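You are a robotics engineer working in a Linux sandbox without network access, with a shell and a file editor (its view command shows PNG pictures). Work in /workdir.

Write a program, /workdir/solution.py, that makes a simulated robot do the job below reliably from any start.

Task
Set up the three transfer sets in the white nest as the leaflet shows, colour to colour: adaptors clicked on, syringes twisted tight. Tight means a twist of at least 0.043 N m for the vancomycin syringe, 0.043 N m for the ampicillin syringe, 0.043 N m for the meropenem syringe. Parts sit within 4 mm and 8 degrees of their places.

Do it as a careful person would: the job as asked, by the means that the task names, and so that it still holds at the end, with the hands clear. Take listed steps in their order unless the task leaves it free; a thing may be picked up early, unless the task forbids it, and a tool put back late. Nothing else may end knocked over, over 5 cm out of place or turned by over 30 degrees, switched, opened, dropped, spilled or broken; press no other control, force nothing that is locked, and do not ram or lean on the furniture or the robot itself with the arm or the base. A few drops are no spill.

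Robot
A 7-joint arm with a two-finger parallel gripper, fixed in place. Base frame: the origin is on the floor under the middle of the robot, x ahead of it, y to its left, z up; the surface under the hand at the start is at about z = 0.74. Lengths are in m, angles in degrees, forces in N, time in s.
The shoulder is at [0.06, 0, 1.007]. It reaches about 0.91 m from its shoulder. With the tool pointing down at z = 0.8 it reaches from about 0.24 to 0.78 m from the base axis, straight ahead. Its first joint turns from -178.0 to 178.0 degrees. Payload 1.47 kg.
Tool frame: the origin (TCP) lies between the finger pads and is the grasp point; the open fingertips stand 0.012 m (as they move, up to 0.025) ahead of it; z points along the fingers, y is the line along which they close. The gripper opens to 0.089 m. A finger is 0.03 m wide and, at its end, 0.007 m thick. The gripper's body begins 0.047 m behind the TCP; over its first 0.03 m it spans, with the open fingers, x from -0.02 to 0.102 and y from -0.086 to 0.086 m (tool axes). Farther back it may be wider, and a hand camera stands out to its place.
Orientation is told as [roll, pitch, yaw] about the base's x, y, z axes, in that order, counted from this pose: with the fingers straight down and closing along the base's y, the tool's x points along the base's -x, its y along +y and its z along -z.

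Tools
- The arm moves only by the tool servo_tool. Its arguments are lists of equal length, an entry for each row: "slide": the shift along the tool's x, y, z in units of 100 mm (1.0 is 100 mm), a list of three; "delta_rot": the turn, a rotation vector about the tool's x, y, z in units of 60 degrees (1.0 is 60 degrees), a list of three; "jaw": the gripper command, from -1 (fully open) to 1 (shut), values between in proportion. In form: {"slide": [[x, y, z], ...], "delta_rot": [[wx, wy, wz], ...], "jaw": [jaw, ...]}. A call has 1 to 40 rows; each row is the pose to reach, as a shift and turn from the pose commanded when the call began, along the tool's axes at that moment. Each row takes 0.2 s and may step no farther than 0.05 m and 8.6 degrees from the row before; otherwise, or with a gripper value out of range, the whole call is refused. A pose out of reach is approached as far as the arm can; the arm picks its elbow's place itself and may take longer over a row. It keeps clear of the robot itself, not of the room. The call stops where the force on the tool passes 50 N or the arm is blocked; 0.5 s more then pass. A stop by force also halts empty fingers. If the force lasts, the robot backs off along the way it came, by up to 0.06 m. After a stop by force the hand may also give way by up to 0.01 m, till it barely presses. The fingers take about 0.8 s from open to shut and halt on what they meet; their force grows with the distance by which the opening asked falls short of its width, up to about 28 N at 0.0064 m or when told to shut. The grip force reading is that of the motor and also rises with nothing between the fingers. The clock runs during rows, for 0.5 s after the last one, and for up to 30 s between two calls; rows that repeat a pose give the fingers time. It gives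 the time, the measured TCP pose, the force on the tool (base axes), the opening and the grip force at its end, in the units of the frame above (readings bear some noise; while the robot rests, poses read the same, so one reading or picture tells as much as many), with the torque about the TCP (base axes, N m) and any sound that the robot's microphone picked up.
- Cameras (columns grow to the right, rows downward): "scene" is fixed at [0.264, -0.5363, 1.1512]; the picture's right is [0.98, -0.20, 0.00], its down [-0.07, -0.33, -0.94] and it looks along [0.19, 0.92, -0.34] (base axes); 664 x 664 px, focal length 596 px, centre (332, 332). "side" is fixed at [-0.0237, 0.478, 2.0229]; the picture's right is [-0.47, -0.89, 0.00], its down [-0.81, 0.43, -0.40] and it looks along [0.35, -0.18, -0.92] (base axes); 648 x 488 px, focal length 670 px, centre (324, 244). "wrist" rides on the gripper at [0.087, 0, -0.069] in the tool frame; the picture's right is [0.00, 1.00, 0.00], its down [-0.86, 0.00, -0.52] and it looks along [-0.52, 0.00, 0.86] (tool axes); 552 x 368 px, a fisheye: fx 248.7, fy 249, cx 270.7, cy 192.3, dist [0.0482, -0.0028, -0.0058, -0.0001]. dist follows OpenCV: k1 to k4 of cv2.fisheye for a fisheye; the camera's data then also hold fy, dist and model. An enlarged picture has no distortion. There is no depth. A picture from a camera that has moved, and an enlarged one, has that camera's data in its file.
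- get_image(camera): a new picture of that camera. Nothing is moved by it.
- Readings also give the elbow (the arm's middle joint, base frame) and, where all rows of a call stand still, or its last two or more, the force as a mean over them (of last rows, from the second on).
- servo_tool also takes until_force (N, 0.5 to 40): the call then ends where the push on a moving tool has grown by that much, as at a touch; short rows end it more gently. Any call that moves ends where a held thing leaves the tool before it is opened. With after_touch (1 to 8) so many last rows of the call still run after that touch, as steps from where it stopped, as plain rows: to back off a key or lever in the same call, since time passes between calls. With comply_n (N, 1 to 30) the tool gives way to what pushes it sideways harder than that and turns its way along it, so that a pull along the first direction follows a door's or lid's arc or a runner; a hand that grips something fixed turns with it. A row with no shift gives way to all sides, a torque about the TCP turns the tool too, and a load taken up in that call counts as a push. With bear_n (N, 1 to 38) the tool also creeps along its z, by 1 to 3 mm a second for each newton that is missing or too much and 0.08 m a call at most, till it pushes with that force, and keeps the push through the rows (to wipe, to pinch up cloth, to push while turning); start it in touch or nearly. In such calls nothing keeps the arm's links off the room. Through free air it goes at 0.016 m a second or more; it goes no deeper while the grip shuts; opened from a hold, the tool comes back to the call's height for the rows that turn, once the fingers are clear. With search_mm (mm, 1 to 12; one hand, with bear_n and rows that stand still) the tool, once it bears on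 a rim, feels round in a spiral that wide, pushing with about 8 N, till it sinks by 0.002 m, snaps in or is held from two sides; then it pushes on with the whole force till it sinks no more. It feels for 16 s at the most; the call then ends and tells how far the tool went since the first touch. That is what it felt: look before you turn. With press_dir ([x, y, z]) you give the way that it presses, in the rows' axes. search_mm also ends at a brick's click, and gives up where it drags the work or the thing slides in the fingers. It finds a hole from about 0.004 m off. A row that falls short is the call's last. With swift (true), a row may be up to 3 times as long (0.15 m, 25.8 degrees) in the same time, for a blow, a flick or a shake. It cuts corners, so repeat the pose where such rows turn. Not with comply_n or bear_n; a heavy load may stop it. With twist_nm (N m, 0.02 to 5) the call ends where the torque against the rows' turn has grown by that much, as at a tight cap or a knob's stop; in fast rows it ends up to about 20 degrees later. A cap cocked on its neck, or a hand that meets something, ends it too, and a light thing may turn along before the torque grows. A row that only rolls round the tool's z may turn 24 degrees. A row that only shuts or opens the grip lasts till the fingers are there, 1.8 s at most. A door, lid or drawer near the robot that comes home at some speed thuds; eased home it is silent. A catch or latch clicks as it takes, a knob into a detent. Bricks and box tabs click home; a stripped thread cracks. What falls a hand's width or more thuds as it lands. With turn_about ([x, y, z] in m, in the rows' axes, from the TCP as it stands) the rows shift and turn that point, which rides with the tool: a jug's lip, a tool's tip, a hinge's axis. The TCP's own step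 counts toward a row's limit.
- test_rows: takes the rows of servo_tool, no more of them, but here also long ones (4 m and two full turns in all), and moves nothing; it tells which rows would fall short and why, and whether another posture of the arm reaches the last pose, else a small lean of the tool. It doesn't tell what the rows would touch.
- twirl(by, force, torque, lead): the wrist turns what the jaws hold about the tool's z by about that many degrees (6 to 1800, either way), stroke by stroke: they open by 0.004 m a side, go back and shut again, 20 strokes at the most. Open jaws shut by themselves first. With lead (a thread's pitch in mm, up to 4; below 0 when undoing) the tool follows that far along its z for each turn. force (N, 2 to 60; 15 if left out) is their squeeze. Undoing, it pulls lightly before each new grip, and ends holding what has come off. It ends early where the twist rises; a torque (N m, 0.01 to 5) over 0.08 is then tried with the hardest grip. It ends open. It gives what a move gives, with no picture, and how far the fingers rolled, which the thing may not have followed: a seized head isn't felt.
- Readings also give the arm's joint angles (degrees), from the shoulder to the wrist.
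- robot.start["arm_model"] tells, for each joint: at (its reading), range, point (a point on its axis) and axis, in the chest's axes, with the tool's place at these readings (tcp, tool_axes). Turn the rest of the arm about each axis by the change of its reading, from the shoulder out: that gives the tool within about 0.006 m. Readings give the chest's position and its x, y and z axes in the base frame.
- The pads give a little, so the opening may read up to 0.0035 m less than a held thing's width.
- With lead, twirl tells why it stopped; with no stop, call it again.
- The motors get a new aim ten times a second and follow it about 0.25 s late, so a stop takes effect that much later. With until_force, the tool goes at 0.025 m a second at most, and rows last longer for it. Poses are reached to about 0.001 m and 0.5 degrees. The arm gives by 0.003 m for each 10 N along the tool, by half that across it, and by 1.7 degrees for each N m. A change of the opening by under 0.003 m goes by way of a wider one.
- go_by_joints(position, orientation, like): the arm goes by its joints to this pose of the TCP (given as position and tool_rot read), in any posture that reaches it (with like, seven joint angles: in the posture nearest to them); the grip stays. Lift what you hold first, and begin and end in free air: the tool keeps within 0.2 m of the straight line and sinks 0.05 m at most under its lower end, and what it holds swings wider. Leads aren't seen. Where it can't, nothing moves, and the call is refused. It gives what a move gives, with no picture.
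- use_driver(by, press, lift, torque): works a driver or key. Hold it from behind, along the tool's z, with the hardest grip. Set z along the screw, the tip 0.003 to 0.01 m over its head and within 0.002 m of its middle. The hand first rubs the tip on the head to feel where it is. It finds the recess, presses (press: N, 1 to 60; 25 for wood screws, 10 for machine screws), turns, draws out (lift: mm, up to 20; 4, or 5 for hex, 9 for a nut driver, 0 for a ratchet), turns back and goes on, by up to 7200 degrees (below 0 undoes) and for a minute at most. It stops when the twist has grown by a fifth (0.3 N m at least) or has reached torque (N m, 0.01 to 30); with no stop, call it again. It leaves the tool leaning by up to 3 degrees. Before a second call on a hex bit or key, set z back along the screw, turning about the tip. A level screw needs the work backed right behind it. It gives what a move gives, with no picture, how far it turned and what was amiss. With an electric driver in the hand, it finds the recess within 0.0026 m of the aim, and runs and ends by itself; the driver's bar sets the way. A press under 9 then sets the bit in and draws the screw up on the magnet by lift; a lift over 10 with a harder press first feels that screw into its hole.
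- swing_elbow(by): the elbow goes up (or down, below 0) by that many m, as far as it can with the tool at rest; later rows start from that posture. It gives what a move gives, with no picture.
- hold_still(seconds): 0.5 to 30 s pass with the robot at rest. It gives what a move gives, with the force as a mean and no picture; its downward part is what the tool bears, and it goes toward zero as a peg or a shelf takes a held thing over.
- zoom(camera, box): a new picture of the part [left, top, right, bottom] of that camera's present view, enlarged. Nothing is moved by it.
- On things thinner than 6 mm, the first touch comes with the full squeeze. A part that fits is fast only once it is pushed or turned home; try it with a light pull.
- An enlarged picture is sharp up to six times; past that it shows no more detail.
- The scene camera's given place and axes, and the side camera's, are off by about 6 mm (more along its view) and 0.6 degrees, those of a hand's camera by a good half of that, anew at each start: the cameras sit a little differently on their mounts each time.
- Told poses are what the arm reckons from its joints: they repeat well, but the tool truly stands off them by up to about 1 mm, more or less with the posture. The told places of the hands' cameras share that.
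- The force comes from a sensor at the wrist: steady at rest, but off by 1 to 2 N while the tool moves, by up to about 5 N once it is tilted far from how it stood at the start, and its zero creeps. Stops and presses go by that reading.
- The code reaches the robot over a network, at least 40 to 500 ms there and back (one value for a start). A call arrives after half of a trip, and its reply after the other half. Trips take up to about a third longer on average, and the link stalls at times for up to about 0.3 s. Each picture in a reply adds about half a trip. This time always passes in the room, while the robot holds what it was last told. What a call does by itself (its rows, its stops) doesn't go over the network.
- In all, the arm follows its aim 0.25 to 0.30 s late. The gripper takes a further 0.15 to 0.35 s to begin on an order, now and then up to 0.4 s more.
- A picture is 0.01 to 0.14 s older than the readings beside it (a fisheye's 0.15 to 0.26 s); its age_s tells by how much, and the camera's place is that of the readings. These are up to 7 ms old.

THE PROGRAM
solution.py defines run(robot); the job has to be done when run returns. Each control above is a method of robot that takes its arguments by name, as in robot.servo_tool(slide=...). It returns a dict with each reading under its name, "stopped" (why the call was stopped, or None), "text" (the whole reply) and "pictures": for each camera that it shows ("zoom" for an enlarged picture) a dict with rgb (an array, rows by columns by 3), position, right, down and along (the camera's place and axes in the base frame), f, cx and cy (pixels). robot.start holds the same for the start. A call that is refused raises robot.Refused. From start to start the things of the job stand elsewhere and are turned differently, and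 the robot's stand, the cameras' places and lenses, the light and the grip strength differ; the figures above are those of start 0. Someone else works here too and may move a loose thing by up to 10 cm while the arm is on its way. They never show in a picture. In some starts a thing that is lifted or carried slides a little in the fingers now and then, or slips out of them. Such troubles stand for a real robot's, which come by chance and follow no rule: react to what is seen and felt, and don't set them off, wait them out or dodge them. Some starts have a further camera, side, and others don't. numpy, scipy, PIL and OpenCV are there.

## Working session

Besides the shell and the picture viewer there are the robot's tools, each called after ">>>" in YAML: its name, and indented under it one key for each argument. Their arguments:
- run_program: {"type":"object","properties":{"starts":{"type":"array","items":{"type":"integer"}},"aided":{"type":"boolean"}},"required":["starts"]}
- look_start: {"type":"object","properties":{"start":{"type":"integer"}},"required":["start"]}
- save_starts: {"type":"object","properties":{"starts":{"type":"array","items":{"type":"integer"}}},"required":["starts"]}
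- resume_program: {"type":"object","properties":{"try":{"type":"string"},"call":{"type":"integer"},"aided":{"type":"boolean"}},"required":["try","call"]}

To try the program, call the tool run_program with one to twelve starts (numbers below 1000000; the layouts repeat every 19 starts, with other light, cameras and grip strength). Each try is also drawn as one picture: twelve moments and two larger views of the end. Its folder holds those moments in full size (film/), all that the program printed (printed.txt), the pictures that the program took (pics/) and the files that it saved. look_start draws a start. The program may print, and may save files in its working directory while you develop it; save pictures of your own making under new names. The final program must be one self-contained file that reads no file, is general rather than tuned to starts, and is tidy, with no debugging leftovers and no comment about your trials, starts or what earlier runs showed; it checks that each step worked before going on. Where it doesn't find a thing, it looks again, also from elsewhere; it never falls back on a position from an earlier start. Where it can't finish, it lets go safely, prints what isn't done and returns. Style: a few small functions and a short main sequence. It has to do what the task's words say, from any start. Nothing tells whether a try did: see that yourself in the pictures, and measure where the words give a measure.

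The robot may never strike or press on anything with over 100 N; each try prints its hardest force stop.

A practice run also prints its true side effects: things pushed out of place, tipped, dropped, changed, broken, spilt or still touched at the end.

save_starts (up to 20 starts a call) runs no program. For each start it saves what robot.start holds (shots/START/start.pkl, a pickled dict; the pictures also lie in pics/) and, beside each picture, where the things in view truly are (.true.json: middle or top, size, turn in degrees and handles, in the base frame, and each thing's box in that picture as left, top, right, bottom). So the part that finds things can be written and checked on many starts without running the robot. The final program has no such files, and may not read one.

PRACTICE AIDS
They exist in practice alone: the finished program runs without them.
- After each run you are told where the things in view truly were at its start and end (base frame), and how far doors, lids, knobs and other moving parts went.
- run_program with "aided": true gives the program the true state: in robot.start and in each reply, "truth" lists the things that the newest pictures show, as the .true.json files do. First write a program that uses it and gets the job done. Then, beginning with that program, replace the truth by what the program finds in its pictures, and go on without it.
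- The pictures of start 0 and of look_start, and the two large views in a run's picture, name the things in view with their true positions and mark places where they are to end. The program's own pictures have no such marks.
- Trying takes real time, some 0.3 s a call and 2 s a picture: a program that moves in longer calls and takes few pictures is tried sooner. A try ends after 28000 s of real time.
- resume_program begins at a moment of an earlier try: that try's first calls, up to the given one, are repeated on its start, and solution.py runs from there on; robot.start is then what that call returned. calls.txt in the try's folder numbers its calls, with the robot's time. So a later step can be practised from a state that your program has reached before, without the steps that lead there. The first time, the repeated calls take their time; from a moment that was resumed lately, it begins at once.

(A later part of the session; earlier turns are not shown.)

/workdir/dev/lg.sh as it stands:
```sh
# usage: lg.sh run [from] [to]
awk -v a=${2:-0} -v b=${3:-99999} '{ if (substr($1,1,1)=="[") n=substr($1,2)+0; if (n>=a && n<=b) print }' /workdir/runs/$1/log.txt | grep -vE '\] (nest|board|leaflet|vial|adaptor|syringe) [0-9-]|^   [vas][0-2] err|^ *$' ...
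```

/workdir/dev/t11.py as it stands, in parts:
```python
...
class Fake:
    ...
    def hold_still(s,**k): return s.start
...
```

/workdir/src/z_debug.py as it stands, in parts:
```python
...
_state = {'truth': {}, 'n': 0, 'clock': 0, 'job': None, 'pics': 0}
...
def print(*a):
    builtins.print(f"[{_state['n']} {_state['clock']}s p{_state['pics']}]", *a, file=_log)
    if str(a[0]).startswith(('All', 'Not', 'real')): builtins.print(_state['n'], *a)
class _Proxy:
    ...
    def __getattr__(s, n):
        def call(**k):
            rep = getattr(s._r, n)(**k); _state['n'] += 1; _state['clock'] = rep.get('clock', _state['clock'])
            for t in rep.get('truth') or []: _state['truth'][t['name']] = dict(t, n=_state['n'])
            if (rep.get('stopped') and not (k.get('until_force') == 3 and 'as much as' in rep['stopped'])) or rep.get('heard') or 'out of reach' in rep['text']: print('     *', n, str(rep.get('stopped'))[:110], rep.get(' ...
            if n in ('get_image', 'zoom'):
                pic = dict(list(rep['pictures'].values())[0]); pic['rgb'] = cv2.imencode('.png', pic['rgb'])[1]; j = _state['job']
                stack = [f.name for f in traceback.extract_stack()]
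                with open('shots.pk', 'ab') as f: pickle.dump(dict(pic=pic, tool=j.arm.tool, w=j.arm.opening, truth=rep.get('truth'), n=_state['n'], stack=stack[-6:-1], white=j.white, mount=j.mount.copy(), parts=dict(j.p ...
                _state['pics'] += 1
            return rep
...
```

>>> run_program:
  starts: [30,31,32,33,34,35,37,21,28,29]
  aided: true

```text
start 30: the program ran to its end; ended at 977 s after 636 calls; force stops 0; side effects: none; picture: runs/023_start30/film.png
truly, at the start (base frame, m): vial nest middle [0.456, 0.408, 0.755], turned 146.0 degrees; open vancomycin vial middle [0.117, 0.366, 0.776], turned 179.0 degrees; open ampicillin vial middle [0.081, 0.712, 0.776], turned 36.0 degrees; open meropenem vial middle [0.018, 0.475, 0.776], turned 31.0 degrees; blue vial adaptor middle [0.356, 0.56, 0.758], turned 48.0 degrees; vancomycin syringe middle [0.013, 0.541, 0.797], turned -180.0 degrees; green vial adaptor middle [0.301, 0.409, 0.758], turned 18.0 degrees; ampicillin syringe middle [0.264, 0.526, 0.803], turned -5.0 degrees; red vial adaptor middle [0.195, 0.433, 0.764], turned -76.0 degrees; meropenem syringe middle [-0.006, 0.6, 0.797], turned 103.0 degrees; transfer set board middle [0.175, 0.52, 0.763], turned 0.0 degrees
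truly, at the end (base frame, m): vial nest middle [0.456, 0.408, 0.755], turned 146.0 degrees; open vancomycin vial middle [0.514, 0.361, 0.787], turned 13.0 degrees; open ampicillin vial middle [0.453, 0.403, 0.787], turned -63.0 degrees; open meropenem vial middle [0.39, 0.446, 0.787], turned -155.0 degrees; blue vial adaptor middle [0.514, 0.361, 0.832], turned -98.0 degrees; vancomycin syringe middle [0.514, 0.361, 0.9], turned 4.0 degrees; green vial adaptor middle [0.453, 0.403, 0.832], turned -1.0 degrees; ampicillin syringe middle [0.452, 0.403, 0.9], turned -36.0 degrees; red vial adaptor middle [0.39, 0.446, 0.832], turned -112.0 degrees; meropenem syringe middle [-0.006, 0.6, 0.797], turned 103.0 degrees; transfer set board middle [0.175, 0.52, 0.763], turned 0.0 degrees
633 Not done: blue syringe, green syringe, red syringe
633 real 1391 cpu 120

start 31: the program crashed; ended at 968 s after 577 calls; force stops 0; side effects: dock syringe2 is still touched; picture: runs/023_start31/film.png
truly, at the start (base frame, m): vial nest middle [0.616, 0.088, 0.755], turned -113.0 degrees; open vancomycin vial middle [0.469, 0.191, 0.776], turned 12.0 degrees; open ampicillin vial middle [0.631, 0.294, 0.779], turned -164.0 degrees; open meropenem vial middle [0.658, 0.602, 0.776], turned 112.0 degrees; blue vial adaptor middle [0.423, 0.46, 0.758], turned -65.0 degrees; vancomycin syringe middle [0.569, 0.263, 0.797], turned 97.0 degrees; green vial adaptor middle [0.554, 0.573, 0.758], turned 142.0 degrees; ampicillin syringe middle [0.397, 0.292, 0.797], turned 11.0 degrees; red vial adaptor middle [0.515, 0.367, 0.764], turned 21.0 degrees; meropenem syringe middle [0.413, 0.349, 0.797], turned 118.0 degrees; transfer set board middle [0.57,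 0.425, 0.763], turned -90.0 degrees
truly, at the end (base frame, m): vial nest middle [0.616, 0.088, 0.755], turned -113.0 degrees; open vancomycin vial middle [0.65, 0.154, 0.787], turned 32.0 degrees; open ampicillin vial middle [0.621, 0.086, 0.787], turned 164.0 degrees; open meropenem vial middle [0.59, 0.02, 0.789], turned 55.0 degrees; blue vial adaptor middle [0.65, 0.154, 0.832], turned -105.0 degrees; vancomycin syringe middle [0.651, 0.232, 0.751], turned -140.0 degrees; green vial adaptor middle [0.621, 0.086, 0.832], turned 110.0 degrees; ampicillin syringe middle [0.397, 0.292, 0.797], turned 11.0 degrees; red vial adaptor middle [0.588, 0.028, 0.835], turned 4.0 degrees; meropenem syringe middle [0.582, 0.054, 0.9], turned -115.0 degrees; transfer batch leaflet middle [0.818, 0.233, 0.873], turned -91.0 degrees; transfer set board middle [0.57, 0.425, 0.763], turned -90.0 degrees
577 real 1370 cpu 121
Traceback (most recent call last):
  File "solution.py", line 1512, in run
    try: _run(_Proxy(robot))
         ~~~~^^^^^^^^^^^^^^^
  File "solution.py", line 1451, in run
    job.work()
    ~~~~~~~~^^
  File "solution.py", line 1428, in work
    self.advance(self.current)
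    ~~~~~~~~~~~~^^^^^^^^^^^^^^
  File "solution.py", line 1397, in advance
    views = self.inspect(key)
  File "solution.py", line 1496, in g
    r = f(self, *a, **k); after(self, *a); return r
  File "solution.py", line 1157, in inspect
    where, backing = measure_part(key, rough, views)
                     ~~~~~~~~~~~~^^^^^^^^^^^^^^^^^^^
  File "solution.py", line 599, in measure_part
    guesses[:, :3] += RANDOM.uniform(0, height - length(kind) / 2, (1500, 1)) * (guesses[:, 3:] - rough[:3, 2])
                      ~~~~~~~~~~~~~~^^^^^^^^^^^^^^^^^^^^^^^^^^^^^^^^^^^^^^^^^
  File "numpy/random/_generator.pyx", line 1098, in numpy.random._generator.Generator.uniform
  File "numpy/random/_common.pyx", line 635, in numpy.random._common.cont
  File "numpy/random/_common.pyx", line 433, in numpy.random._common.check_constraint
ValueError: high - low < 0

start 32: the program ran to its end; ended at 1169 s after 696 calls; force stops 0; side effects: dock adaptor1 on the floor; dock syringe1 on the floor; dock vial1 broken; picture: runs/023_start32/film.png
truly, at the start (base frame, m): vial nest middle [0.691, 0.005, 0.755], turned 123.0 degrees; open vancomycin vial middle [0.441, 0.298, 0.782], turned -127.0 degrees; open ampicillin vial middle [0.391, 0.379, 0.776], turned 4.0 degrees; open meropenem vial middle [0.49, 0.153, 0.782], turned -42.0 degrees; blue vial adaptor middle [0.384, 0.162, 0.758], turned 87.0 degrees; vancomycin syringe middle [0.451, 0.425, 0.797], turned 53.0 degrees; green vial adaptor middle [0.608, 0.385, 0.758], turned -163.0 degrees; ampicillin syringe middle [0.334, 0.309, 0.797], turned -157.0 degrees; red vial adaptor middle [0.541, 0.197, 0.764], turned 7.0 degrees; meropenem syringe middle [0.616, 0.327, 0.779], turned 28.0 degrees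; transfer set board middle [0.491, 0.244, 0.763], turned -45.0 degrees; transfer batch leaflet middle [0.84, 0.248, 0.873], turned -49.0 degrees
truly, at the end (base frame, m): vial nest middle [0.691, 0.005, 0.755], turned 123.0 degrees; open vancomycin vial middle [0.726, -0.061, 0.787], turned 176.0 degrees; open ampicillin vial middle [-12.163, 1.698, -59.964], turned 62.0 degrees; open meropenem vial middle [0.645, 0.065, 0.787], turned -69.0 degrees; blue vial adaptor middle [0.726, -0.061, 0.832], turned 45.0 degrees; vancomycin syringe middle [0.401, 0.478, 0.751], turned 42.0 degrees; green vial adaptor middle [0.375, -0.121, 0.014], turned -109.0 degrees; ampicillin syringe middle [0.309, -0.103, 0.012], turned 75.0 degrees; red vial adaptor middle [0.645, 0.065, 0.832], turned -20.0 degrees; meropenem syringe middle [0.616, 0.328, 0.78], turned 26.0 degrees; transfer set board middle [0.49, 0.247, 0.763], turned -46.0 degrees
696 Not done: green vial, green adaptor, blue syringe, green syringe, red syringe
696 real 1528 cpu 126

start 33: the program ran to its end; ended at 400 s after 259 calls; force stops 0; side effects: none; picture: runs/023_start33/film.png
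truly, at the start (base frame, m): vial nest middle [0.496, 0.473, 0.755], turned -121.0 degrees; open vancomycin vial middle [0.002, 0.407, 0.78], turned -134.0 degrees; open ampicillin vial middle [0.084, 0.729, 0.776], turned 139.0 degrees; open meropenem vial middle [0.189, 0.329, 0.776], turned 97.0 degrees; blue vial adaptor middle [0.317, 0.308, 0.758], turned 156.0 degrees; vancomycin syringe middle [0.336, 0.432, 0.797], turned -51.0 degrees; green vial adaptor middle [-0.01, 0.611, 0.758], turned 102.0 degrees; ampicillin syringe middle [0.078, 0.335, 0.797], turned 177.0 degrees; red vial adaptor middle [0.272, 0.565, 0.758], turned 128.0 degrees; meropenem syringe middle [0.348, 0.561, 0.797], turned -7.0 degrees; transfer set board middle [0.125, 0.47, 0.763], turned 0.0 degrees
truly, at the end (base frame, m): vial nest middle [0.496, 0.473, 0.755], turned -121.0 degrees; open vancomycin vial middle [0.304, 0.403, 0.761], turned -96.0 degrees; open ampicillin vial middle [0.501, 0.47, 0.787], turned 124.0 degrees; open meropenem vial middle [0.464, 0.406, 0.787], turned 64.0 degrees; blue vial adaptor middle [0.317, 0.308, 0.758], turned 156.0 degrees; vancomycin syringe middle [-0.061, 0.47, 0.797], turned -75.0 degrees; green vial adaptor middle [-0.01, 0.611, 0.758], turned 102.0 degrees; ampicillin syringe middle [0.078, 0.335, 0.797], turned 177.0 degrees; red vial adaptor middle [0.272, 0.565, 0.758], turned 128.0 degrees; meropenem syringe middle [0.348, 0.561, 0.797], turned -7.0 degrees; transfer set board middle [0.125, 0.47, 0.763], turned 0.0 degrees; transfer batch leaflet middle [0.386, 0.718, 0.873], turned -2.0 degrees
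252 Not done: blue vial, blue adaptor, green adaptor, red adaptor, blue syringe, green syringe, red syringe
252 real 545 cpu 80

start 34: the program ran to its end; ended at 1007 s after 674 calls; force stops 0; side effects: dock adaptor2 on the floor; dock syringe2 on the floor; dock vial2 broken; picture: runs/023_start34/film.png
truly, at the start (base frame, m): vial nest middle [0.69, -0.04, 0.755], turned -90.0 degrees; open vancomycin vial middle [0.6, -0.042, 0.776], turned -108.0 degrees; open ampicillin vial middle [0.766, -0.069, 0.776], turned 0.0 degrees; open meropenem vial middle [0.529, 0.302, 0.776], turned 76.0 degrees; blue vial adaptor middle [0.596, 0.015, 0.758], turned -30.0 degrees; vancomycin syringe middle [0.881, 0.294, 0.797], turned 125.0 degrees; green vial adaptor middle [0.64, 0.406, 0.758], turned 167.0 degrees; ampicillin syringe middle [0.623, 0.047, 0.754], turned 107.0 degrees; red vial adaptor middle [0.765, 0.383, 0.758], turned -59.0 degrees; meropenem syringe middle [0.532, 0.23, 0.797], turned -116.0 degrees
truly, at the end (base frame, m): vial nest middle [0.69, -0.04, 0.755], turned -90.0 degrees; open vancomycin vial middle [0.697, 0.035, 0.787], turned -63.0 degrees; open ampicillin vial middle [0.696, -0.04, 0.787], turned -45.0 degrees; open meropenem vial middle [-7.255, 11.198, -59.964], turned -173.0 degrees; blue vial adaptor middle [0.697, 0.035, 0.832], turned -44.0 degrees; vancomycin syringe middle [0.881, 0.294, 0.797], turned 125.0 degrees; green vial adaptor middle [0.696, -0.04, 0.832], turned 138.0 degrees; ampicillin syringe middle [0.623, 0.047, 0.754], turned 107.0 degrees; red vial adaptor middle [0.488, -0.26, 0.014], turned 32.0 degrees; meropenem syringe middle [0.52, -0.321, 0.012], turned 28.0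 degrees
674 Not done: red vial, red adaptor, blue syringe, green syringe, red syringe
674 real 1364 cpu 118

start 35: the program ran to its end; ended at 1622 s after 815 calls; force stops 0; side effects: none; picture: runs/023_start35/film.png
truly, at the start (base frame, m): vial nest middle [0.597, 0.15, 0.755], turned 35.0 degrees; open vancomycin vial middle [0.466, 0.328, 0.78], turned 163.0 degrees; open ampicillin vial middle [0.495, 0.194, 0.776], turned 143.0 degrees; open meropenem vial middle [0.255, 0.409, 0.782], turned -117.0 degrees; blue vial adaptor middle [0.554, 0.323, 0.758], turned -15.0 degrees; vancomycin syringe middle [0.248, 0.499, 0.797], turned -122.0 degrees; green vial adaptor middle [0.436, 0.558, 0.758], turned -122.0 degrees; ampicillin syringe middle [0.403, 0.175, 0.797], turned -120.0 degrees; red vial adaptor middle [0.358, 0.572, 0.758], turned -13.0 degrees; meropenem syringe middle [0.327, 0.275, 0.803], turned -70.0 degrees; transfer set board middle [0.35, 0.385, 0.763], turned -45.0 degrees
truly, at the end (base frame, m): vial nest middle [0.597, 0.15, 0.755], turned 35.0 degrees; open vancomycin vial middle [0.532, 0.112, 0.787], turned 107.0 degrees; open ampicillin vial middle [0.593, 0.155, 0.787], turned 30.0 degrees; open meropenem vial middle [0.538, 0.23, 0.776], turned -64.0 degrees; blue vial adaptor middle [0.532, 0.112, 0.832], turned 4.0 degrees; vancomycin syringe middle [0.248, 0.499, 0.797], turned -122.0 degrees; green vial adaptor middle [0.594, 0.155, 0.833], turned 93.0 degrees; ampicillin syringe middle [0.599, 0.151, 0.901], turned 34.0 degrees; red vial adaptor middle [0.537, 0.23, 0.823], turned 26.0 degrees; meropenem syringe middle [0.531, 0.23, 0.893], turned -141.0 degrees; transfer set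 board middle [0.35, 0.385, 0.763], turned -45.0 degrees
814 Not done: red vial, red adaptor, blue syringe, green syringe, red syringe
814 real 2055 cpu 158

start 37: the program ran to its end; ended at 28 s after 36 calls; force stops 0; side effects: none; picture: runs/023_start37/film.png
truly, at the start (base frame, m): vial nest middle [0.351, 0.326, 0.755], turned -126.0 degrees; open vancomycin vial middle [-0.014, 0.696, 0.776], turned 169.0 degrees; open ampicillin vial middle [0.282, 0.501, 0.776], turned 120.0 degrees; open meropenem vial middle [-0.032, 0.582, 0.776], turned -158.0 degrees; blue vial adaptor middle [0.246, 0.37, 0.758], turned 6.0 degrees; vancomycin syringe middle [0.116, 0.656, 0.804], turned 40.0 degrees; green vial adaptor middle [0.208, 0.414, 0.758], turned 108.0 degrees; ampicillin syringe middle [0.195, 0.78, 0.75], turned -15.0 degrees; red vial adaptor middle [0.062, 0.482, 0.758], turned 104.0 degrees; meropenem syringe middle [0.023, 0.521, 0.797], turned -165.0 degrees; transfer set board middle [0.138, 0.597, 0.763], turned -45.0 degrees
truly, at the end (base frame, m): vial nest middle [0.351, 0.326, 0.755], turned -126.0 degrees; open vancomycin vial middle [-0.014, 0.696, 0.776], turned 169.0 degrees; open ampicillin vial middle [0.282, 0.501, 0.776], turned 120.0 degrees; open meropenem vial middle [-0.032, 0.582, 0.776], turned -158.0 degrees; blue vial adaptor middle [0.246, 0.37, 0.758], turned 6.0 degrees; vancomycin syringe middle [0.116, 0.656, 0.804], turned 40.0 degrees; green vial adaptor middle [0.208, 0.414, 0.758], turned 108.0 degrees; ampicillin syringe middle [0.195, 0.78, 0.75], turned -15.0 degrees; red vial adaptor middle [0.062, 0.482, 0.758], turned 104.0 degrees; meropenem syringe middle [0.023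, 0.521, 0.797], turned -165.0 degrees; transfer set board middle [0.138, 0.597, 0.763], turned -45.0 degrees
29 Not done: blue vial, green vial, red vial, blue adaptor, green adaptor, red adaptor, blue syringe, green syringe, red syringe
29 real 42 cpu 2

start 21: the program ran to its end; ended at 1009 s after 590 calls; force stops 0; side effects: none; picture: runs/023_start21/film.png
truly, at the start (base frame, m): vial nest middle [0.559, -0.311, 0.755], turned -119.0 degrees; open vancomycin vial middle [0.426, 0.189, 0.776], turned -98.0 degrees; open ampicillin vial middle [0.74, 0.082, 0.776], turned 124.0 degrees; open meropenem vial middle [0.497, -0.126, 0.776], turned -178.0 degrees; blue vial adaptor middle [0.383, 0.128, 0.758], turned 87.0 degrees; vancomycin syringe middle [0.638, -0.011, 0.797], turned 146.0 degrees; green vial adaptor middle [0.561, 0.005, 0.764], turned -23.0 degrees; ampicillin syringe middle [0.514, 0.208, 0.797], turned -42.0 degrees; red vial adaptor middle [0.467, 0.054, 0.764], turned -84.0 degrees; meropenem syringe middle [0.402, -0.192, 0.797], turned 133.0 degrees; transfer batch leaflet middle [0.77, -0.2, 0.873], turned -90.0 degrees; transfer set board middle [0.52, 0.025, 0.763], turned -90.0 degrees
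truly, at the end (base frame, m): vial nest middle [0.559, -0.311, 0.755], turned -119.0 degrees; open vancomycin vial middle [0.6, -0.249, 0.787], turned -171.0 degrees; open ampicillin vial middle [0.564, -0.314, 0.787], turned -56.0 degrees; open meropenem vial middle [0.524, -0.369, 0.797], turned -174.0 degrees; blue vial adaptor middle [0.6, -0.249, 0.832], turned 43.0 degrees; vancomycin syringe middle [0.638, -0.011, 0.797], turned 146.0 degrees; green vial adaptor middle [0.564, -0.314, 0.832], turned -83.0 degrees; ampicillin syringe middle [0.514, 0.208, 0.797], turned -42.0 degrees; red vial adaptor middle [0.519, -0.343, 0.836], turned -144.0 degrees; meropenem syringe middle [0.513, -0.287, 0.875], turned -179.0 degrees
589 Not done: red vial, red adaptor, blue syringe, green syringe, red syringe
589 real 1363 cpu 114

start 28: the program ran to its end; ended at 1101 s after 741 calls; force stops 0; side effects: none; picture: runs/023_start28/film.png
truly, at the start (base frame, m): vial nest middle [0.715, 0.017, 0.755], turned -141.0 degrees; open vancomycin vial middle [0.342, 0.343, 0.776], turned 127.0 degrees; open ampicillin vial middle [0.497, 0.115, 0.782], turned 53.0 degrees; open meropenem vial middle [0.509, 0.29, 0.782], turned -55.0 degrees; blue vial adaptor middle [0.52, 0.523, 0.758], turned -23.0 degrees; vancomycin syringe middle [0.664, 0.219, 0.797], turned 113.0 degrees; green vial adaptor middle [0.277, 0.234, 0.758], turned -112.0 degrees; ampicillin syringe middle [0.55, 0.386, 0.797], turned 116.0 degrees; red vial adaptor middle [0.54, 0.066, 0.758], turned 130.0 degrees; meropenem syringe middle [0.452, 0.187, 0.803], turned -61.0 degrees; transfer set board middle [0.492, 0.244, 0.763], turned -45.0 degrees
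truly, at the end (base frame, m): vial nest middle [0.715, 0.017, 0.755], turned -141.0 degrees; open vancomycin vial middle [0.778, 0.059, 0.787], turned 81.0 degrees; open ampicillin vial middle [0.719, 0.012, 0.787], turned 56.0 degrees; open meropenem vial middle [0.66, -0.035, 0.787], turned -34.0 degrees; blue vial adaptor middle [0.777, 0.059, 0.832], turned -70.0 degrees; vancomycin syringe middle [0.777, 0.061, 0.903], turned 140.0 degrees; green vial adaptor middle [0.719, 0.012, 0.832], turned -178.0 degrees; ampicillin syringe middle [0.55, 0.386, 0.797], turned 116.0 degrees; red vial adaptor middle [0.661, -0.035, 0.832], turned 125.0 degrees; meropenem syringe middle [0.452, 0.186, 0.803], turned -62.0 degrees; transfer set board middle [0.493, 0.243, 0.763], turned -46.0 degrees
734 Not done: blue syringe, green syringe, red syringe
734 real 1545 cpu 114

start 29: the program ran to its end; ended at 1118 s after 675 calls; force stops 0; side effects: none; picture: runs/023_start29/film.png
truly, at the start (base frame, m): vial nest middle [0.565, 0.086, 0.755], turned -104.0 degrees; open vancomycin vial middle [0.444, 0.116, 0.776], turned 109.0 degrees; open ampicillin vial middle [0.549, 0.498, 0.78], turned 106.0 degrees; open meropenem vial middle [0.383, 0.367, 0.776], turned -89.0 degrees; blue vial adaptor middle [0.435, 0.366, 0.764], turned 168.0 degrees; vancomycin syringe middle [0.561, 0.436, 0.803], turned -4.0 degrees; green vial adaptor middle [0.408, 0.463, 0.762], turned -9.0 degrees; ampicillin syringe middle [0.406, 0.31, 0.797], turned -66.0 degrees; red vial adaptor middle [0.638, 0.41, 0.758], turned -51.0 degrees; meropenem syringe middle [0.433, 0.517, 0.797], turned 37.0 degrees
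truly, at the end (base frame, m): vial nest middle [0.565, 0.086, 0.755], turned -104.0 degrees; open vancomycin vial middle [0.588, 0.158, 0.787], turned 54.0 degrees; open ampicillin vial middle [0.57, 0.084, 0.787], turned 20.0 degrees; open meropenem vial middle [0.553, 0.012, 0.787], turned -56.0 degrees; blue vial adaptor middle [0.588, 0.158, 0.832], turned 80.0 degrees; vancomycin syringe middle [0.588, 0.158, 0.9], turned -103.0 degrees; green vial adaptor middle [0.57, 0.084, 0.832], turned -129.0 degrees; ampicillin syringe middle [0.57, 0.084, 0.9], turned 77.0 degrees; red vial adaptor middle [0.553, 0.012, 0.832], turned -78.0 degrees; meropenem syringe middle [0.553, 0.01, 0.9], turned -103.0 degrees; transfer batch leaflet middle [0.763, 0.116, 0.873], turned -89.0 degrees; transfer set board middle [0.52, 0.375, 0.763], turned -90.0 degrees
675 All three sets are fitted and tight.
675 real 1529 cpu 123
```

```bash
cd /workdir; sh dev/lg.sh 023_start30 330 640 | head -150
```

```text
353 p92 moved nest err [-1. 0.5] yaw -0.5 at [0.456 0.408]
364 p95 nest support 0.9
364 p95 moved nest err [-0. -0.1] yaw -0.5 at [0.456 0.408]
364 p95 NEST nest err [-0. -0.1] yaw -0.5 at [0.456 0.408]
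370 p97 review ('syringe', 1) 0.81
370 p97 SURVEY mount [-0.0015 -0.001 -0.0046 0.0004 0.003 0.0028] nest [0.456 0.4079] 145.51 [0.456, 0.408, 0.755] 146.0 
378 p101 nest votes 622 710 [0.4 0.1]
378 p101 moved nest err [0.3 -0.] yaw -0.5 at [0.456 0.408]
378 p101 backing ('syringe', 1) 0.81
378 p101 INSPECT s1 err [0.6 -0.1 -0.4] lean 0.7/1 yaw -1
384 p101 stroke 43 16 twist 0.11 [-1.5 -0.7 17.6] None [0.7152 0.2723 -0.5079]
396 p105 nest votes 672 744 [-0.2 -0.1]
396 p105 moved nest err [0.1 -0.1] yaw -0.5 at [0.456 0.408]
396 p105 backing ('syringe', 1) 0.79
396 p105 INSPECT s1 err [0.3 -0.6 -0.7] lean 0.1/0 yaw -0
402 p107 backing ('syringe', 0) 0.86
402 p107 INSPECT s0 err [0.4 -0. -0.6] lean 0.0/0 yaw -0
402 p107 grasp ('syringe', 0) 1.86 (45, 0.021)
407 p108 hover 0.64
411 p108 TAKEN s0 err [0.4 0.6 -1.3] lean 0.3/0 yaw -0 w 0.0208 held [0.0385 0. 0.0495] 135.1
416 p109 in hand 0.72 [0.1 -0.1 -0.1] 0.2
416 p109 HOLD s0 err [0. -0.4 -0.9] lean 0.3/0 yaw -1 q [23.8 43.2 -2.1 65.2 38.1 98.2 53.4]
417 p110 nest votes 374 391 [-0.3 -0.1]
422 p110 touch gap -0.0007
423 p110 stroke 0 6 twist -0.037 [0.3 0.2 5.1] None [0.6428 0.4586 -0.1486]
436 p114 nest votes 498 566 [-0. 0.4]
436 p114 moved nest err [0.1 0.3] yaw -0.5 at [0.456 0.408]
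436 p114 backing ('syringe', 0) 0.87
436 p114 INSPECT s0 err [-0.1 -0.2 -0.5] lean 0.4/0 yaw 1
442 p114 * servo_tool None None [0.0, 1.0, 14.0] REACH
442 p114 stroke 76 16 twist -0.001 [0.1 1. 14.2] None [0.6442 -0.9664 -0.694]
445 p114 * servo_tool None None [0.1, 0.2, -0.4] REACH
446 p114 * servo_tool None None [-0.4, -0.2, -0.5] REACH
447 p114 * servo_tool None None [-0.4, -0.2, -0.4] REACH
448 p114 * servo_tool None None [-0.1, -0.2, -0.6] REACH
449 p114 * servo_tool None None [0.0, 0.0, 0.1] REACH
449 p114 Looking again: there is no clear way for the arm.
451 p115 Looking again: it found no way there; nothing moved.
453 p116 Looking again: it found no way there; nothing moved.
490 p129 moved nest err [-1. 0.8] yaw -0.4 at [0.456 0.408]
501 p132 nest support 0.91
501 p132 moved nest err [0.1 -0.] yaw -0.5 at [0.456 0.408]
501 p132 NEST nest err [0.1 -0.] yaw -0.5 at [0.456 0.408]
507 p134 review ('syringe', 0) 0.85
507 p134 SURVEY mount [-0.0015 -0.001 -0.0046 0.0004 0.003 0.0028] nest [0.4561 0.408] 145.51 [0.456, 0.408, 0.755] 146.0 
515 p138 nest votes 506 575 [0.2 -0.]
515 p138 moved nest err [0.2 -0.1] yaw -0.5 at [0.456 0.408]
515 p138 backing ('syringe', 0) 0.86
515 p138 INSPECT s0 err [0.4 -0. -0.2] lean 3.8/4 yaw -1
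521 p138 stroke 25 16 twist -0.01 [-0.9 -1.1 16.7] None [0.4573 0.7248 -1.1046]
529 p138 stroke 180 16 twist -0.0 [-1.1 -0.9 16.4] None [1.0696 0.373 -1.9961]
537 p138 * servo_tool None None [0.6, 0.6, 13.8] REACH
537 p138 stroke 180 16 twist -0.0 [0.6 0.7 13.7] None [0.2767 -0.8555 -1.2843]
538 p138 * servo_tool None None [0.5, -0.4, 2.9] REACH
540 p138 * servo_tool None None [0.0, -0.3, -0.2] REACH
541 p138 * servo_tool None None [0.1, 0.1, -0.3] REACH
542 p138 * servo_tool None None [0.2, -0.4, -0.1] REACH
543 p138 * servo_tool None None [-0.1, 0.0, -0.2] REACH
544 p138 * servo_tool None None [-0.1, -0.4, 0.0] REACH
544 p138 Looking again: there is no clear way for the arm.
583 p151 moved nest err [-0.8 0.3] yaw -0.6 at [0.456 0.408]
594 p154 nest support 0.9
594 p154 moved nest err [0.1 -0.] yaw -0.5 at [0.456 0.408]
594 p154 NEST nest err [0.1 -0.] yaw -0.5 at [0.456 0.408]
600 p156 review ('syringe', 0) 0.86
600 p156 SURVEY mount [-0.0015 -0.001 -0.0046 0.0004 0.003 0.0028] nest [0.4561 0.408] 145.52 [0.456, 0.408, 0.755] 146.0 
608 p160 nest votes 489 559 [0.1 0.5]
608 p160 moved nest err [0.2 0.4] yaw -0.6 at [0.456 0.408]
608 p160 backing ('syringe', 0) 0.86
608 p160 INSPECT s0 err [0.5 0.1 -0.6] lean 0.3/0 yaw -1
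614 p160 stroke 38 16 twist 0.053 [-1.8 -2. 16.5] None [-0.1646 0.1798 -0.5]
622 p160 * servo_tool None None [0.6, 0.2, 15.3] REACH
622 p160 stroke 180 16 twist 0.03 [0.5 0.4 15.3] None [0.3754 -1.2596 -0.3928]
623 p160 * servo_tool None None [1.3, -0.4, 2.4] REACH
625 p160 * servo_tool None None [0.1, 0.1, 0.0] REACH
626 p160 * servo_tool None None [-0.2, -0.1, 0.1] REACH
627 p160 * servo_tool None None [0.0, -0.1, -0.2] REACH
628 p160 * servo_tool None None [0.0, -0.3, 0.0] REACH
629 p160 * servo_tool None None [0.0, -0.2, 0.1] REACH
629 p160 Looking again: there is no clear way for the arm.
631 p161 Looking again: it found no way there; nothing moved.
632 p161 * servo_tool None None [0.2, 0.3, -0.2] REACH
633 p161 Not done: blue syringe, green syringe, red syringe
633 p161 real 1391 cpu 120
```

```bash
cd /workdir; sh dev/lg.sh 023_start37 | head -30; sh dev/lg.sh 023_start33 | head -120
```

```text
10 p3 Looking again: it found no way there; nothing moved.
23 p8 Looking again: it found no way there; nothing moved.
24 p9 Looking again: it found no way there; nothing moved.
25 p10 Looking again: it found no way there; nothing moved.
26 p11 Looking again: it found no way there; nothing moved.
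27 p12 Looking again: it found no way there; nothing moved.
28 p13 Looking again: it found no way there; nothing moved.
29 p13 Not done: blue vial, green vial, red vial, blue adaptor, green adaptor, red adaptor, blue syringe, green syringe, red syringe
29 p13 real 42 cpu 2
50 p16 nest support 0.93
50 p16 moved nest err [0.7 -0.5] yaw 0.7 at [0.496 0.473]
50 p16 NEST nest err [0.7 -0.5] yaw 0.7 at [0.496 0.473]
50 p16 SURVEY mount [-0.0003 0.0035 -0.0074 0.0016 -0.0004 0.0084] nest [0.4967 0.4725] -120.33 [0.496, 0.473, 0.755] -121.0 
57 p18 backing ('vial', 0) 0.82
57 p18 INSPECT v0 err [0.8 0.2 -0.2] lean 13.5/13
57 p18 grasp ('vial', 0) 0.37 (15, 0.042)
62 p19 hover 0.84
66 p19 TAKEN v0 err [0.7 0.3 -0.1] lean 13.5/13 w 0.0415 held [-0.0104 0. 0.0548] 165.1
67 p19 * go_by_joints the held thing left the tool; the commanded pose is now the measured one thud [0.0, 0.1, -0.3] 
68 p19 Looking again: the blue vial slipped out.
78 p23 Looking again: it found no way there; nothing moved.
79 p24 Looking again: it found no way there; nothing moved.
80 p25 Looking again: it found no way there; nothing moved.
117 p38 moved nest err [1.2 1.2] yaw 0.3 at [0.496 0.473]
127 p41 nest support 0.92
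127 p41 moved nest err [0.9 -0.6] yaw 0.7 at [0.496 0.473]
127 p41 NEST nest err [0.9 -0.6] yaw 0.7 at [0.496 0.473]
133 p43 review ('vial', 0) 0.04
133 p43 SURVEY mount [-0.0003 0.0035 -0.0074 0.0016 -0.0004 0.0084] nest [0.4969 0.4724] -120.3 [0.496, 0.473, 0.755] -121.0 
139 p45 backing ('vial', 2) 0.83
139 p45 INSPECT v2 err [-0.2 -0.6 -0.3] lean 0.3/0
139 p45 grasp ('vial', 2) 0.02 (0, 0.042)
143 p46 hover 0.86
147 p46 TAKEN v2 err [0.5 -0.7 -0.7] lean 0.1/0 w 0.042 held [0.0006 0. 0.0559] 179.7
151 p47 in hand 0.82 [0.1 0.1 -0.8] -0.1
151 p47 HOLD v2 err [0.2 -0.9 -0.7] lean 0.1/0 q [44.1 26.1 1.2 100.7 -0.7 53.4 0.5]
152 p48 nest votes 440 469 [-0.3 0.4]
155 p48 touch gap -0.0005
166 p52 nest votes 1180 1300 [-0.7 0.2]
166 p52 moved nest err [0.2 -0.4] yaw 0.8 at [0.496 0.473]
166 p52 backing ('vial', 2) 0.82
166 p52 INSPECT v2 err [0.5 -1.3 0.1] lean 0.6/0
174 p54 backing ('vial', 1) 0.81
174 p54 INSPECT v1 err [1. -0.1 -0.2] lean 0.3/0
174 p54 grasp ('vial', 1) 0.45 (15, 0.042)
179 p55 hover 0.82
183 p55 TAKEN v1 err [0.8 0.6 -0.7] lean 0.3/0 w 0.0415 held [-0.0112 0. 0.0546] 165.1
187 p56 in hand 0.87 [-0.1 0. 0.4] -0.1
187 p56 HOLD v1 err [1.1 -0.7 -0.1] lean 0.2/0 q [46.8 29.9 0.4 99.5 -2.7 35.8 6.6]
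188 p57 nest votes 333 387 [1.1 -0.5]
193 p57 touch gap -0.0005
204 p61 nest votes 1018 1097 [0.8 -0.3]
204 p61 moved nest err [1.1 -0.7] yaw 0.8 at [0.496 0.473]
204 p61 backing ('vial', 1) 0.81
204 p61 INSPECT v1 err [0.5 -0.9 -0.5] lean 0.5/0
212 p63 backing ('vial', 0) 0.68
212 p63 INSPECT v0 err [0.5 -0.8 -0.3] lean 89.8/90
212 p63 grasp ('vial', 0) inf None
219 p65 backing ('syringe', 0) 0.7
219 p65 INSPECT s0 err [-0.5 0.8 0.2] lean 1.5/0 yaw 1
223 p66 hover 0.76
227 p66 TAKEN s0 err [0.4 0. 0.3] lean 0.4/0 yaw -0 w 0.0208 held [-0.0003 0. 0.0974] 179.9
230 p67 in hand 0.72 [0.2 -0.1 1.1] -0.1
230 p67 HOLD s0 err [1.4 -0.1 -1.1] lean 0.3/0 yaw 1 q [102.5 7.5 1.8 120. -0.1 52.5 -1.]
234 p67 PARKED
241 p69 backing ('vial', 0) 0.76
241 p69 INSPECT v0 err [0.4 -0.8 -0.2] lean 89.8/90
241 p69 grasp ('vial', 0) 12.04 (60, 0.042)
245 p70 hover 0.72
249 p70 TAKEN v0 err [0.7 -0.7 -0.] lean 89.7/90 w 0.042 held [0.0382 0. 0.0336] 120.1
249 p70 Looking again: it found no way there; nothing moved.
249 p70 Looking again: it found no way there; nothing moved.
249 p70 Looking again: it found no way there; nothing moved.
252 p70 Not done: blue vial, blue adaptor, green adaptor, red adaptor, blue syringe, green syringe, red syringe
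252 p70 real 545 cpu 80
```

```bash
cd /workdir; ls runs/023_start37; cat runs/023_start37/calls.txt | cut -c1-330 | head -40; sed -n 436,454p runs/023_start30/calls.txt | cut -c1-300
```

```text
calls.txt
film
film.png
log.txt
pics
printed.txt
shots.pk
solution.py
1 1.1 s hold_still
2 2.3 s servo_tool
3 2.5 s get_image
4 4.5 s servo_tool
5 7.0 s go_by_joints
6 8.2 s hold_still
7 8.3 s get_image
8 10.1 s go_by_joints
9 11.2 s hold_still
10 11.3 s get_image
11 11.7 s get_image
12 13.8 s go_by_joints
13 15.0 s hold_still
14 15.1 s get_image
15 16.5 s go_by_joints
16 17.7 s hold_still
17 17.8 s get_image
18 19.2 s go_by_joints
19 20.3 s hold_still
20 20.4 s get_image
21 22.0 s go_by_joints
22 23.1 s hold_still
23 23.2 s get_image
24 23.6 s get_image
25 24.1 s get_image
26 24.7 s get_image
27 25.2 s get_image
28 25.7 s get_image
29 28.3 s go_by_joints
436 663.7 s zoom
437 666.0 s servo_tool
438 672.0 s go_by_joints
439 673.1 s servo_tool
440 675.5 s servo_tool
441 676.9 s servo_tool
442 679.6 s servo_tool
443 681.8 s servo_tool
444 683.0 s servo_tool
445 683.8 s servo_tool
446 686.3 s servo_tool
447 688.8 s servo_tool
448 691.2 s servo_tool
449 694.0 s servo_tool
450 694.0 s get_image
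451 695.3 s servo_tool
452 696.9 s get_image
453 701.7 s go_by_joints
454 701.8 s get_image
```

```bash
cd /workdir; sh dev/lg.sh 023_start30 215 335 | head -150
```

```text
223 p61 nest votes 571 631 [0.1 0.2]
223 p61 moved nest err [0. 0.] yaw -0.5 at [0.456 0.408]
223 p61 backing ('adaptor', 0) 0.83
223 p61 INSPECT a0 err [0.1 -0.4 -0.5] lean 0.9/1
230 p63 backing ('adaptor', 2) 0.85
230 p63 INSPECT a2 err [0.4 0.1 -0.3] lean 0.1/0
230 p63 grasp ('adaptor', 2) 0.04 (0, 0.015)
234 p64 hover 0.79
238 p64 TAKEN a2 err [0.5 0. -0.8] lean 0.1/0 w 0.0147 held [-0.0006 0. 0.0425] 180.0
242 p65 in hand 0.44 [0. 0. 0.2] -360.0
242 p65 HOLD a2 err [0.9 -0.2 -0.1] lean 0.1/0 q [52. 20.1 1.5 102.9 -0.6 56.8 -1.5]
243 p66 nest votes 400 426 [0.5 0.1]
246 p66 touch gap 0.0003
247 p66 * servo_tool None snap [-1.4, -2.0, 22.0] 
247 p66 click snap -0.0012 [-1.5 -2.3 22.4]
248 p66 unloaded -0.0011 [0.7 0.8 2.7]
259 p70 nest votes 674 718 [0.2 -0.2]
259 p70 moved nest err [0.2 -0.2] yaw -0.5 at [0.456 0.408]
259 p70 backing ('adaptor', 2) 0.82
259 p70 INSPECT a2 err [1. 0.1 -0.7] lean 0.7/1
265 p72 backing ('syringe', 1) 0.86
265 p72 INSPECT s1 err [0.6 0.2 -0.7] lean 0.1/0 yaw 1
265 p72 grasp ('syringe', 1) 0.22 (0, 0.021)
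269 p73 hover 0.86
273 p73 TAKEN s1 err [0.3 0. -1.1] lean 0.2/0 yaw 0 w 0.0208 held [-0.0001 0. 0.0968] 179.9
277 p74 in hand 0.67 [0.2 -0.2 -0.5] -0.1
277 p74 HOLD s1 err [-0.3 -1. -0.9] lean 0.1/0 yaw 0 q [44.2 17.4 1.6 93.1 -0.2 69.3 -24.4]
278 p75 nest votes 436 464 [0.1 -0.1]
280 p75 touch gap -0.0008
281 p75 stroke 105 6 twist 0.01 [-0.2 0.1 6.7] None [0.4998 0.5174 -0.9982]
293 p79 nest votes 676 749 [-0.1 -0.3]
293 p79 moved nest err [0.1 -0.5] yaw -0.5 at [0.456 0.408]
293 p79 backing ('syringe', 1) 0.8
293 p79 INSPECT s1 err [-0.1 -0.3 -1.] lean 0.4/0 yaw -0
299 p79 stroke 180 16 twist 0.0 [-1. -1.1 15.5] None [0.9914 0.5666 -1.6892]
307 p79 * servo_tool None None [1.0, 2.2, 14.3] REACH
307 p79 stroke 180 16 twist -0.002 [0.7 2. 14.6] None [0.5316 -0.1858 -1.4755]
308 p79 * servo_tool None None [1.3, 1.5, 7.5] REACH
310 p79 * servo_tool None None [-0.2, 0.2, -0.7] REACH
311 p79 * servo_tool None None [0.2, 0.0, -0.6] REACH
312 p79 * servo_tool None None [0.1, 0.3, -0.6] REACH
313 p79 * servo_tool None None [0.2, 0.3, -0.5] REACH
314 p79 * servo_tool None None [-0.2, 0.4, -0.3] REACH
314 p79 Looking again: there is no clear way for the arm.
```

```bash
cd /workdir; python3 - <<'E'
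s=open('src/z_debug.py').read()
s=s.replace("""            rep = getattr(s._r, n)(**k); _state['n'] += 1;""","""            try: rep = getattr(s._r, n)(**k)
            except s.Refused as e:
                print('     REFUSED', n, e, {a: np.round(b, 3) for a, b in k.items() if a in ('position', 'orientation', 'like')}, 'from', _state['job'].arm.joints, _state['job'].arm.tool[:3, 3]); raise
            if 'out of reach' in rep['text']: print('     TEXT', rep['text'][:700].replace('\\n', ' | '))
            _state['n'] += 1;""")
open('src/z_debug.py','w').write(s)
E
cat > solution.py <<'E'
def run(robot):
    print(robot.start['text'])
    r=robot.hold_still(seconds=0.5); print(r['text'])
    r=robot.servo_tool(slide=[[0,0,0]],delta_rot=[[0,0,0]],jaw=[0.2]); print(r['text'])
    r=robot.servo_tool(slide=[[0,0,-0.3]],delta_rot=[[0,0,0]],jaw=[0.2]); print(r['text'])
    r=robot.test_rows(slide=[[0,0,-0.3]],delta_rot=[[0,0,0]],jaw=[0.2]); print(r['text'])
E
```

```text
(no output)
```

>>> resume_program:
  try: "023_start30"
  call: 307
  aided: true

```text
start 30: the program ran to its end; ended at 477 s after 4 calls; force stops 0; side effects: none; picture: runs/024_start30/film.png
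truly, at the start (base frame, m): vial nest middle [0.456, 0.408, 0.755], turned 146.0 degrees; open vancomycin vial middle [0.117, 0.366, 0.776], turned 179.0 degrees; open ampicillin vial middle [0.081, 0.712, 0.776], turned 36.0 degrees; open meropenem vial middle [0.018, 0.475, 0.776], turned 31.0 degrees; blue vial adaptor middle [0.356, 0.56, 0.758], turned 48.0 degrees; vancomycin syringe middle [0.013, 0.541, 0.797], turned -180.0 degrees; green vial adaptor middle [0.301, 0.409, 0.758], turned 18.0 degrees; ampicillin syringe middle [0.264, 0.526, 0.803], turned -5.0 degrees; red vial adaptor middle [0.195, 0.433, 0.764], turned -76.0 degrees; meropenem syringe middle [-0.006, 0.6, 0.797], turned 103.0 degrees; transfer set board middle [0.175, 0.52, 0.763], turned 0.0 degrees
truly, at the end (base frame, m): vial nest middle [0.456, 0.408, 0.755], turned 146.0 degrees; open vancomycin vial middle [0.515, 0.362, 0.787], turned 132.0 degrees; open ampicillin vial middle [0.452, 0.404, 0.787], turned -47.0 degrees; open meropenem vial middle [0.39, 0.446, 0.787], turned -155.0 degrees; blue vial adaptor middle [0.515, 0.362, 0.832], turned 29.0 degrees; vancomycin syringe middle [0.013, 0.541, 0.797], turned -180.0 degrees; green vial adaptor middle [0.452, 0.404, 0.832], turned 17.0 degrees; ampicillin syringe middle [0.452, 0.403, 0.9], turned 9.0 degrees; red vial adaptor middle [0.39, 0.446, 0.832], turned -112.0 degrees; meropenem syringe middle [-0.006, 0.6, 0.797], turned 103.0 degrees; transfer batch leaflet middle [0.396, 0.739, 0.873], turned -1.0 degrees; transfer set board middle [0.175, 0.52, 0.763], turned 0.0 degrees
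clock: 473.0
position: [0.4518, 0.4005, 0.9395]
tool_rot: [0.8, -1.0, 8.7]
force: [1.0, 2.2, 14.3]
moment: [0.22, -0.13, 0.0]
gripper_width: 0.0208
grasp_force: 23.3
joint angles: [101.8, 76.9, -104.8, 93.5, 76.6, 102.6, 176.4]
elbow: [0.0521, 0.2869, 1.0861]
out of reach, approached as far as the arm can: row 24 (row 24: joint 7 at its end (1 is at the shoulder); short by 0.0 m and 4.0 degrees)
joints allow a turn about the tool's z of: [0.0, -350.0]
chest position: [-0.0003, -0.0, 1.0069]
chest axes: [[1.0, 0.0002, 0.0002], [-0.0002, 1.0, 0.0002], [-0.0002, -0.0002, 1.0]]
clock: 474.1
position: [0.451, 0.4007, 0.9398]
tool_rot: [0.8, -1.1, 8.7]
force: [0.8, 2.6, 13.9]
mean force: [0.33, 2.81, 14.02]
moment: [0.24, -0.21, 0.0]
gripper_width: 0.0208
grasp_force: 23.6
joint angles: [98.6, 86.7, -113.3, 93.3, 85.9, 112.0, 175.2]
elbow: [0.0639, 0.2949, 1.0448]
chest position: [-0.0003, -0.0, 1.0069]
chest axes: [[1.0, 0.0, 0.0002], [0.0, 1.0, 0.0001], [-0.0002, -0.0001, 1.0]]
clock: 475.7
position: [0.451, 0.4008, 0.9401]
tool_rot: [0.7, -1.1, 8.7]
force: [0.1, -0.1, -0.5]
mean force: [-0.09, 0.25, -0.33]
moment: [0.01, 0.0, -0.01]
gripper_width: 0.0358
grasp_force: 0.1
joint angles: [98.7, 86.4, -113.1, 93.3, 85.6, 111.8, 175.2]
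elbow: [0.0642, 0.2951, 1.0462]
joints allow a turn about the tool's z of: [0.0, -350.0]
chest position: [-0.0001, 0.0001, 1.0069]
chest axes: [[1.0, 0.0, 0.0], [0.0, 1.0, 0.0], [0.0, 0.0, 1.0]]
clock: 476.4
position: [0.4489, 0.401, 0.9509]
tool_rot: [-0.3, 0.0, 9.2]
force: [0.0, 0.3, -0.6]
moment: [-0.05, -0.02, -0.01]
gripper_width: 0.0358
grasp_force: 0.1
joint angles: [96.4, 87.3, -116.0, 90.5, 86.4, 115.9, 175.2]
elbow: [0.0742, 0.2948, 1.0441]
out of reach, approached as far as the arm can: row 1 (row 1: joint 7 at its end (1 is at the shoulder); short by 0.009 m and 1.0 degrees)
joints allow a turn about the tool's z of: [0.0, -350.0]
chest position: [-0.0001, 0.0001, 1.0069]
chest axes: [[1.0, 0.0, 0.0], [0.0, 1.0, 0.0], [0.0, 0.0, 1.0]]
would fall short: row 1 (row 1: joint 7 at its end (1 is at the shoulder); short by 0.011 m and 0.0 degrees; another posture of the arm reaches the last pose)
```

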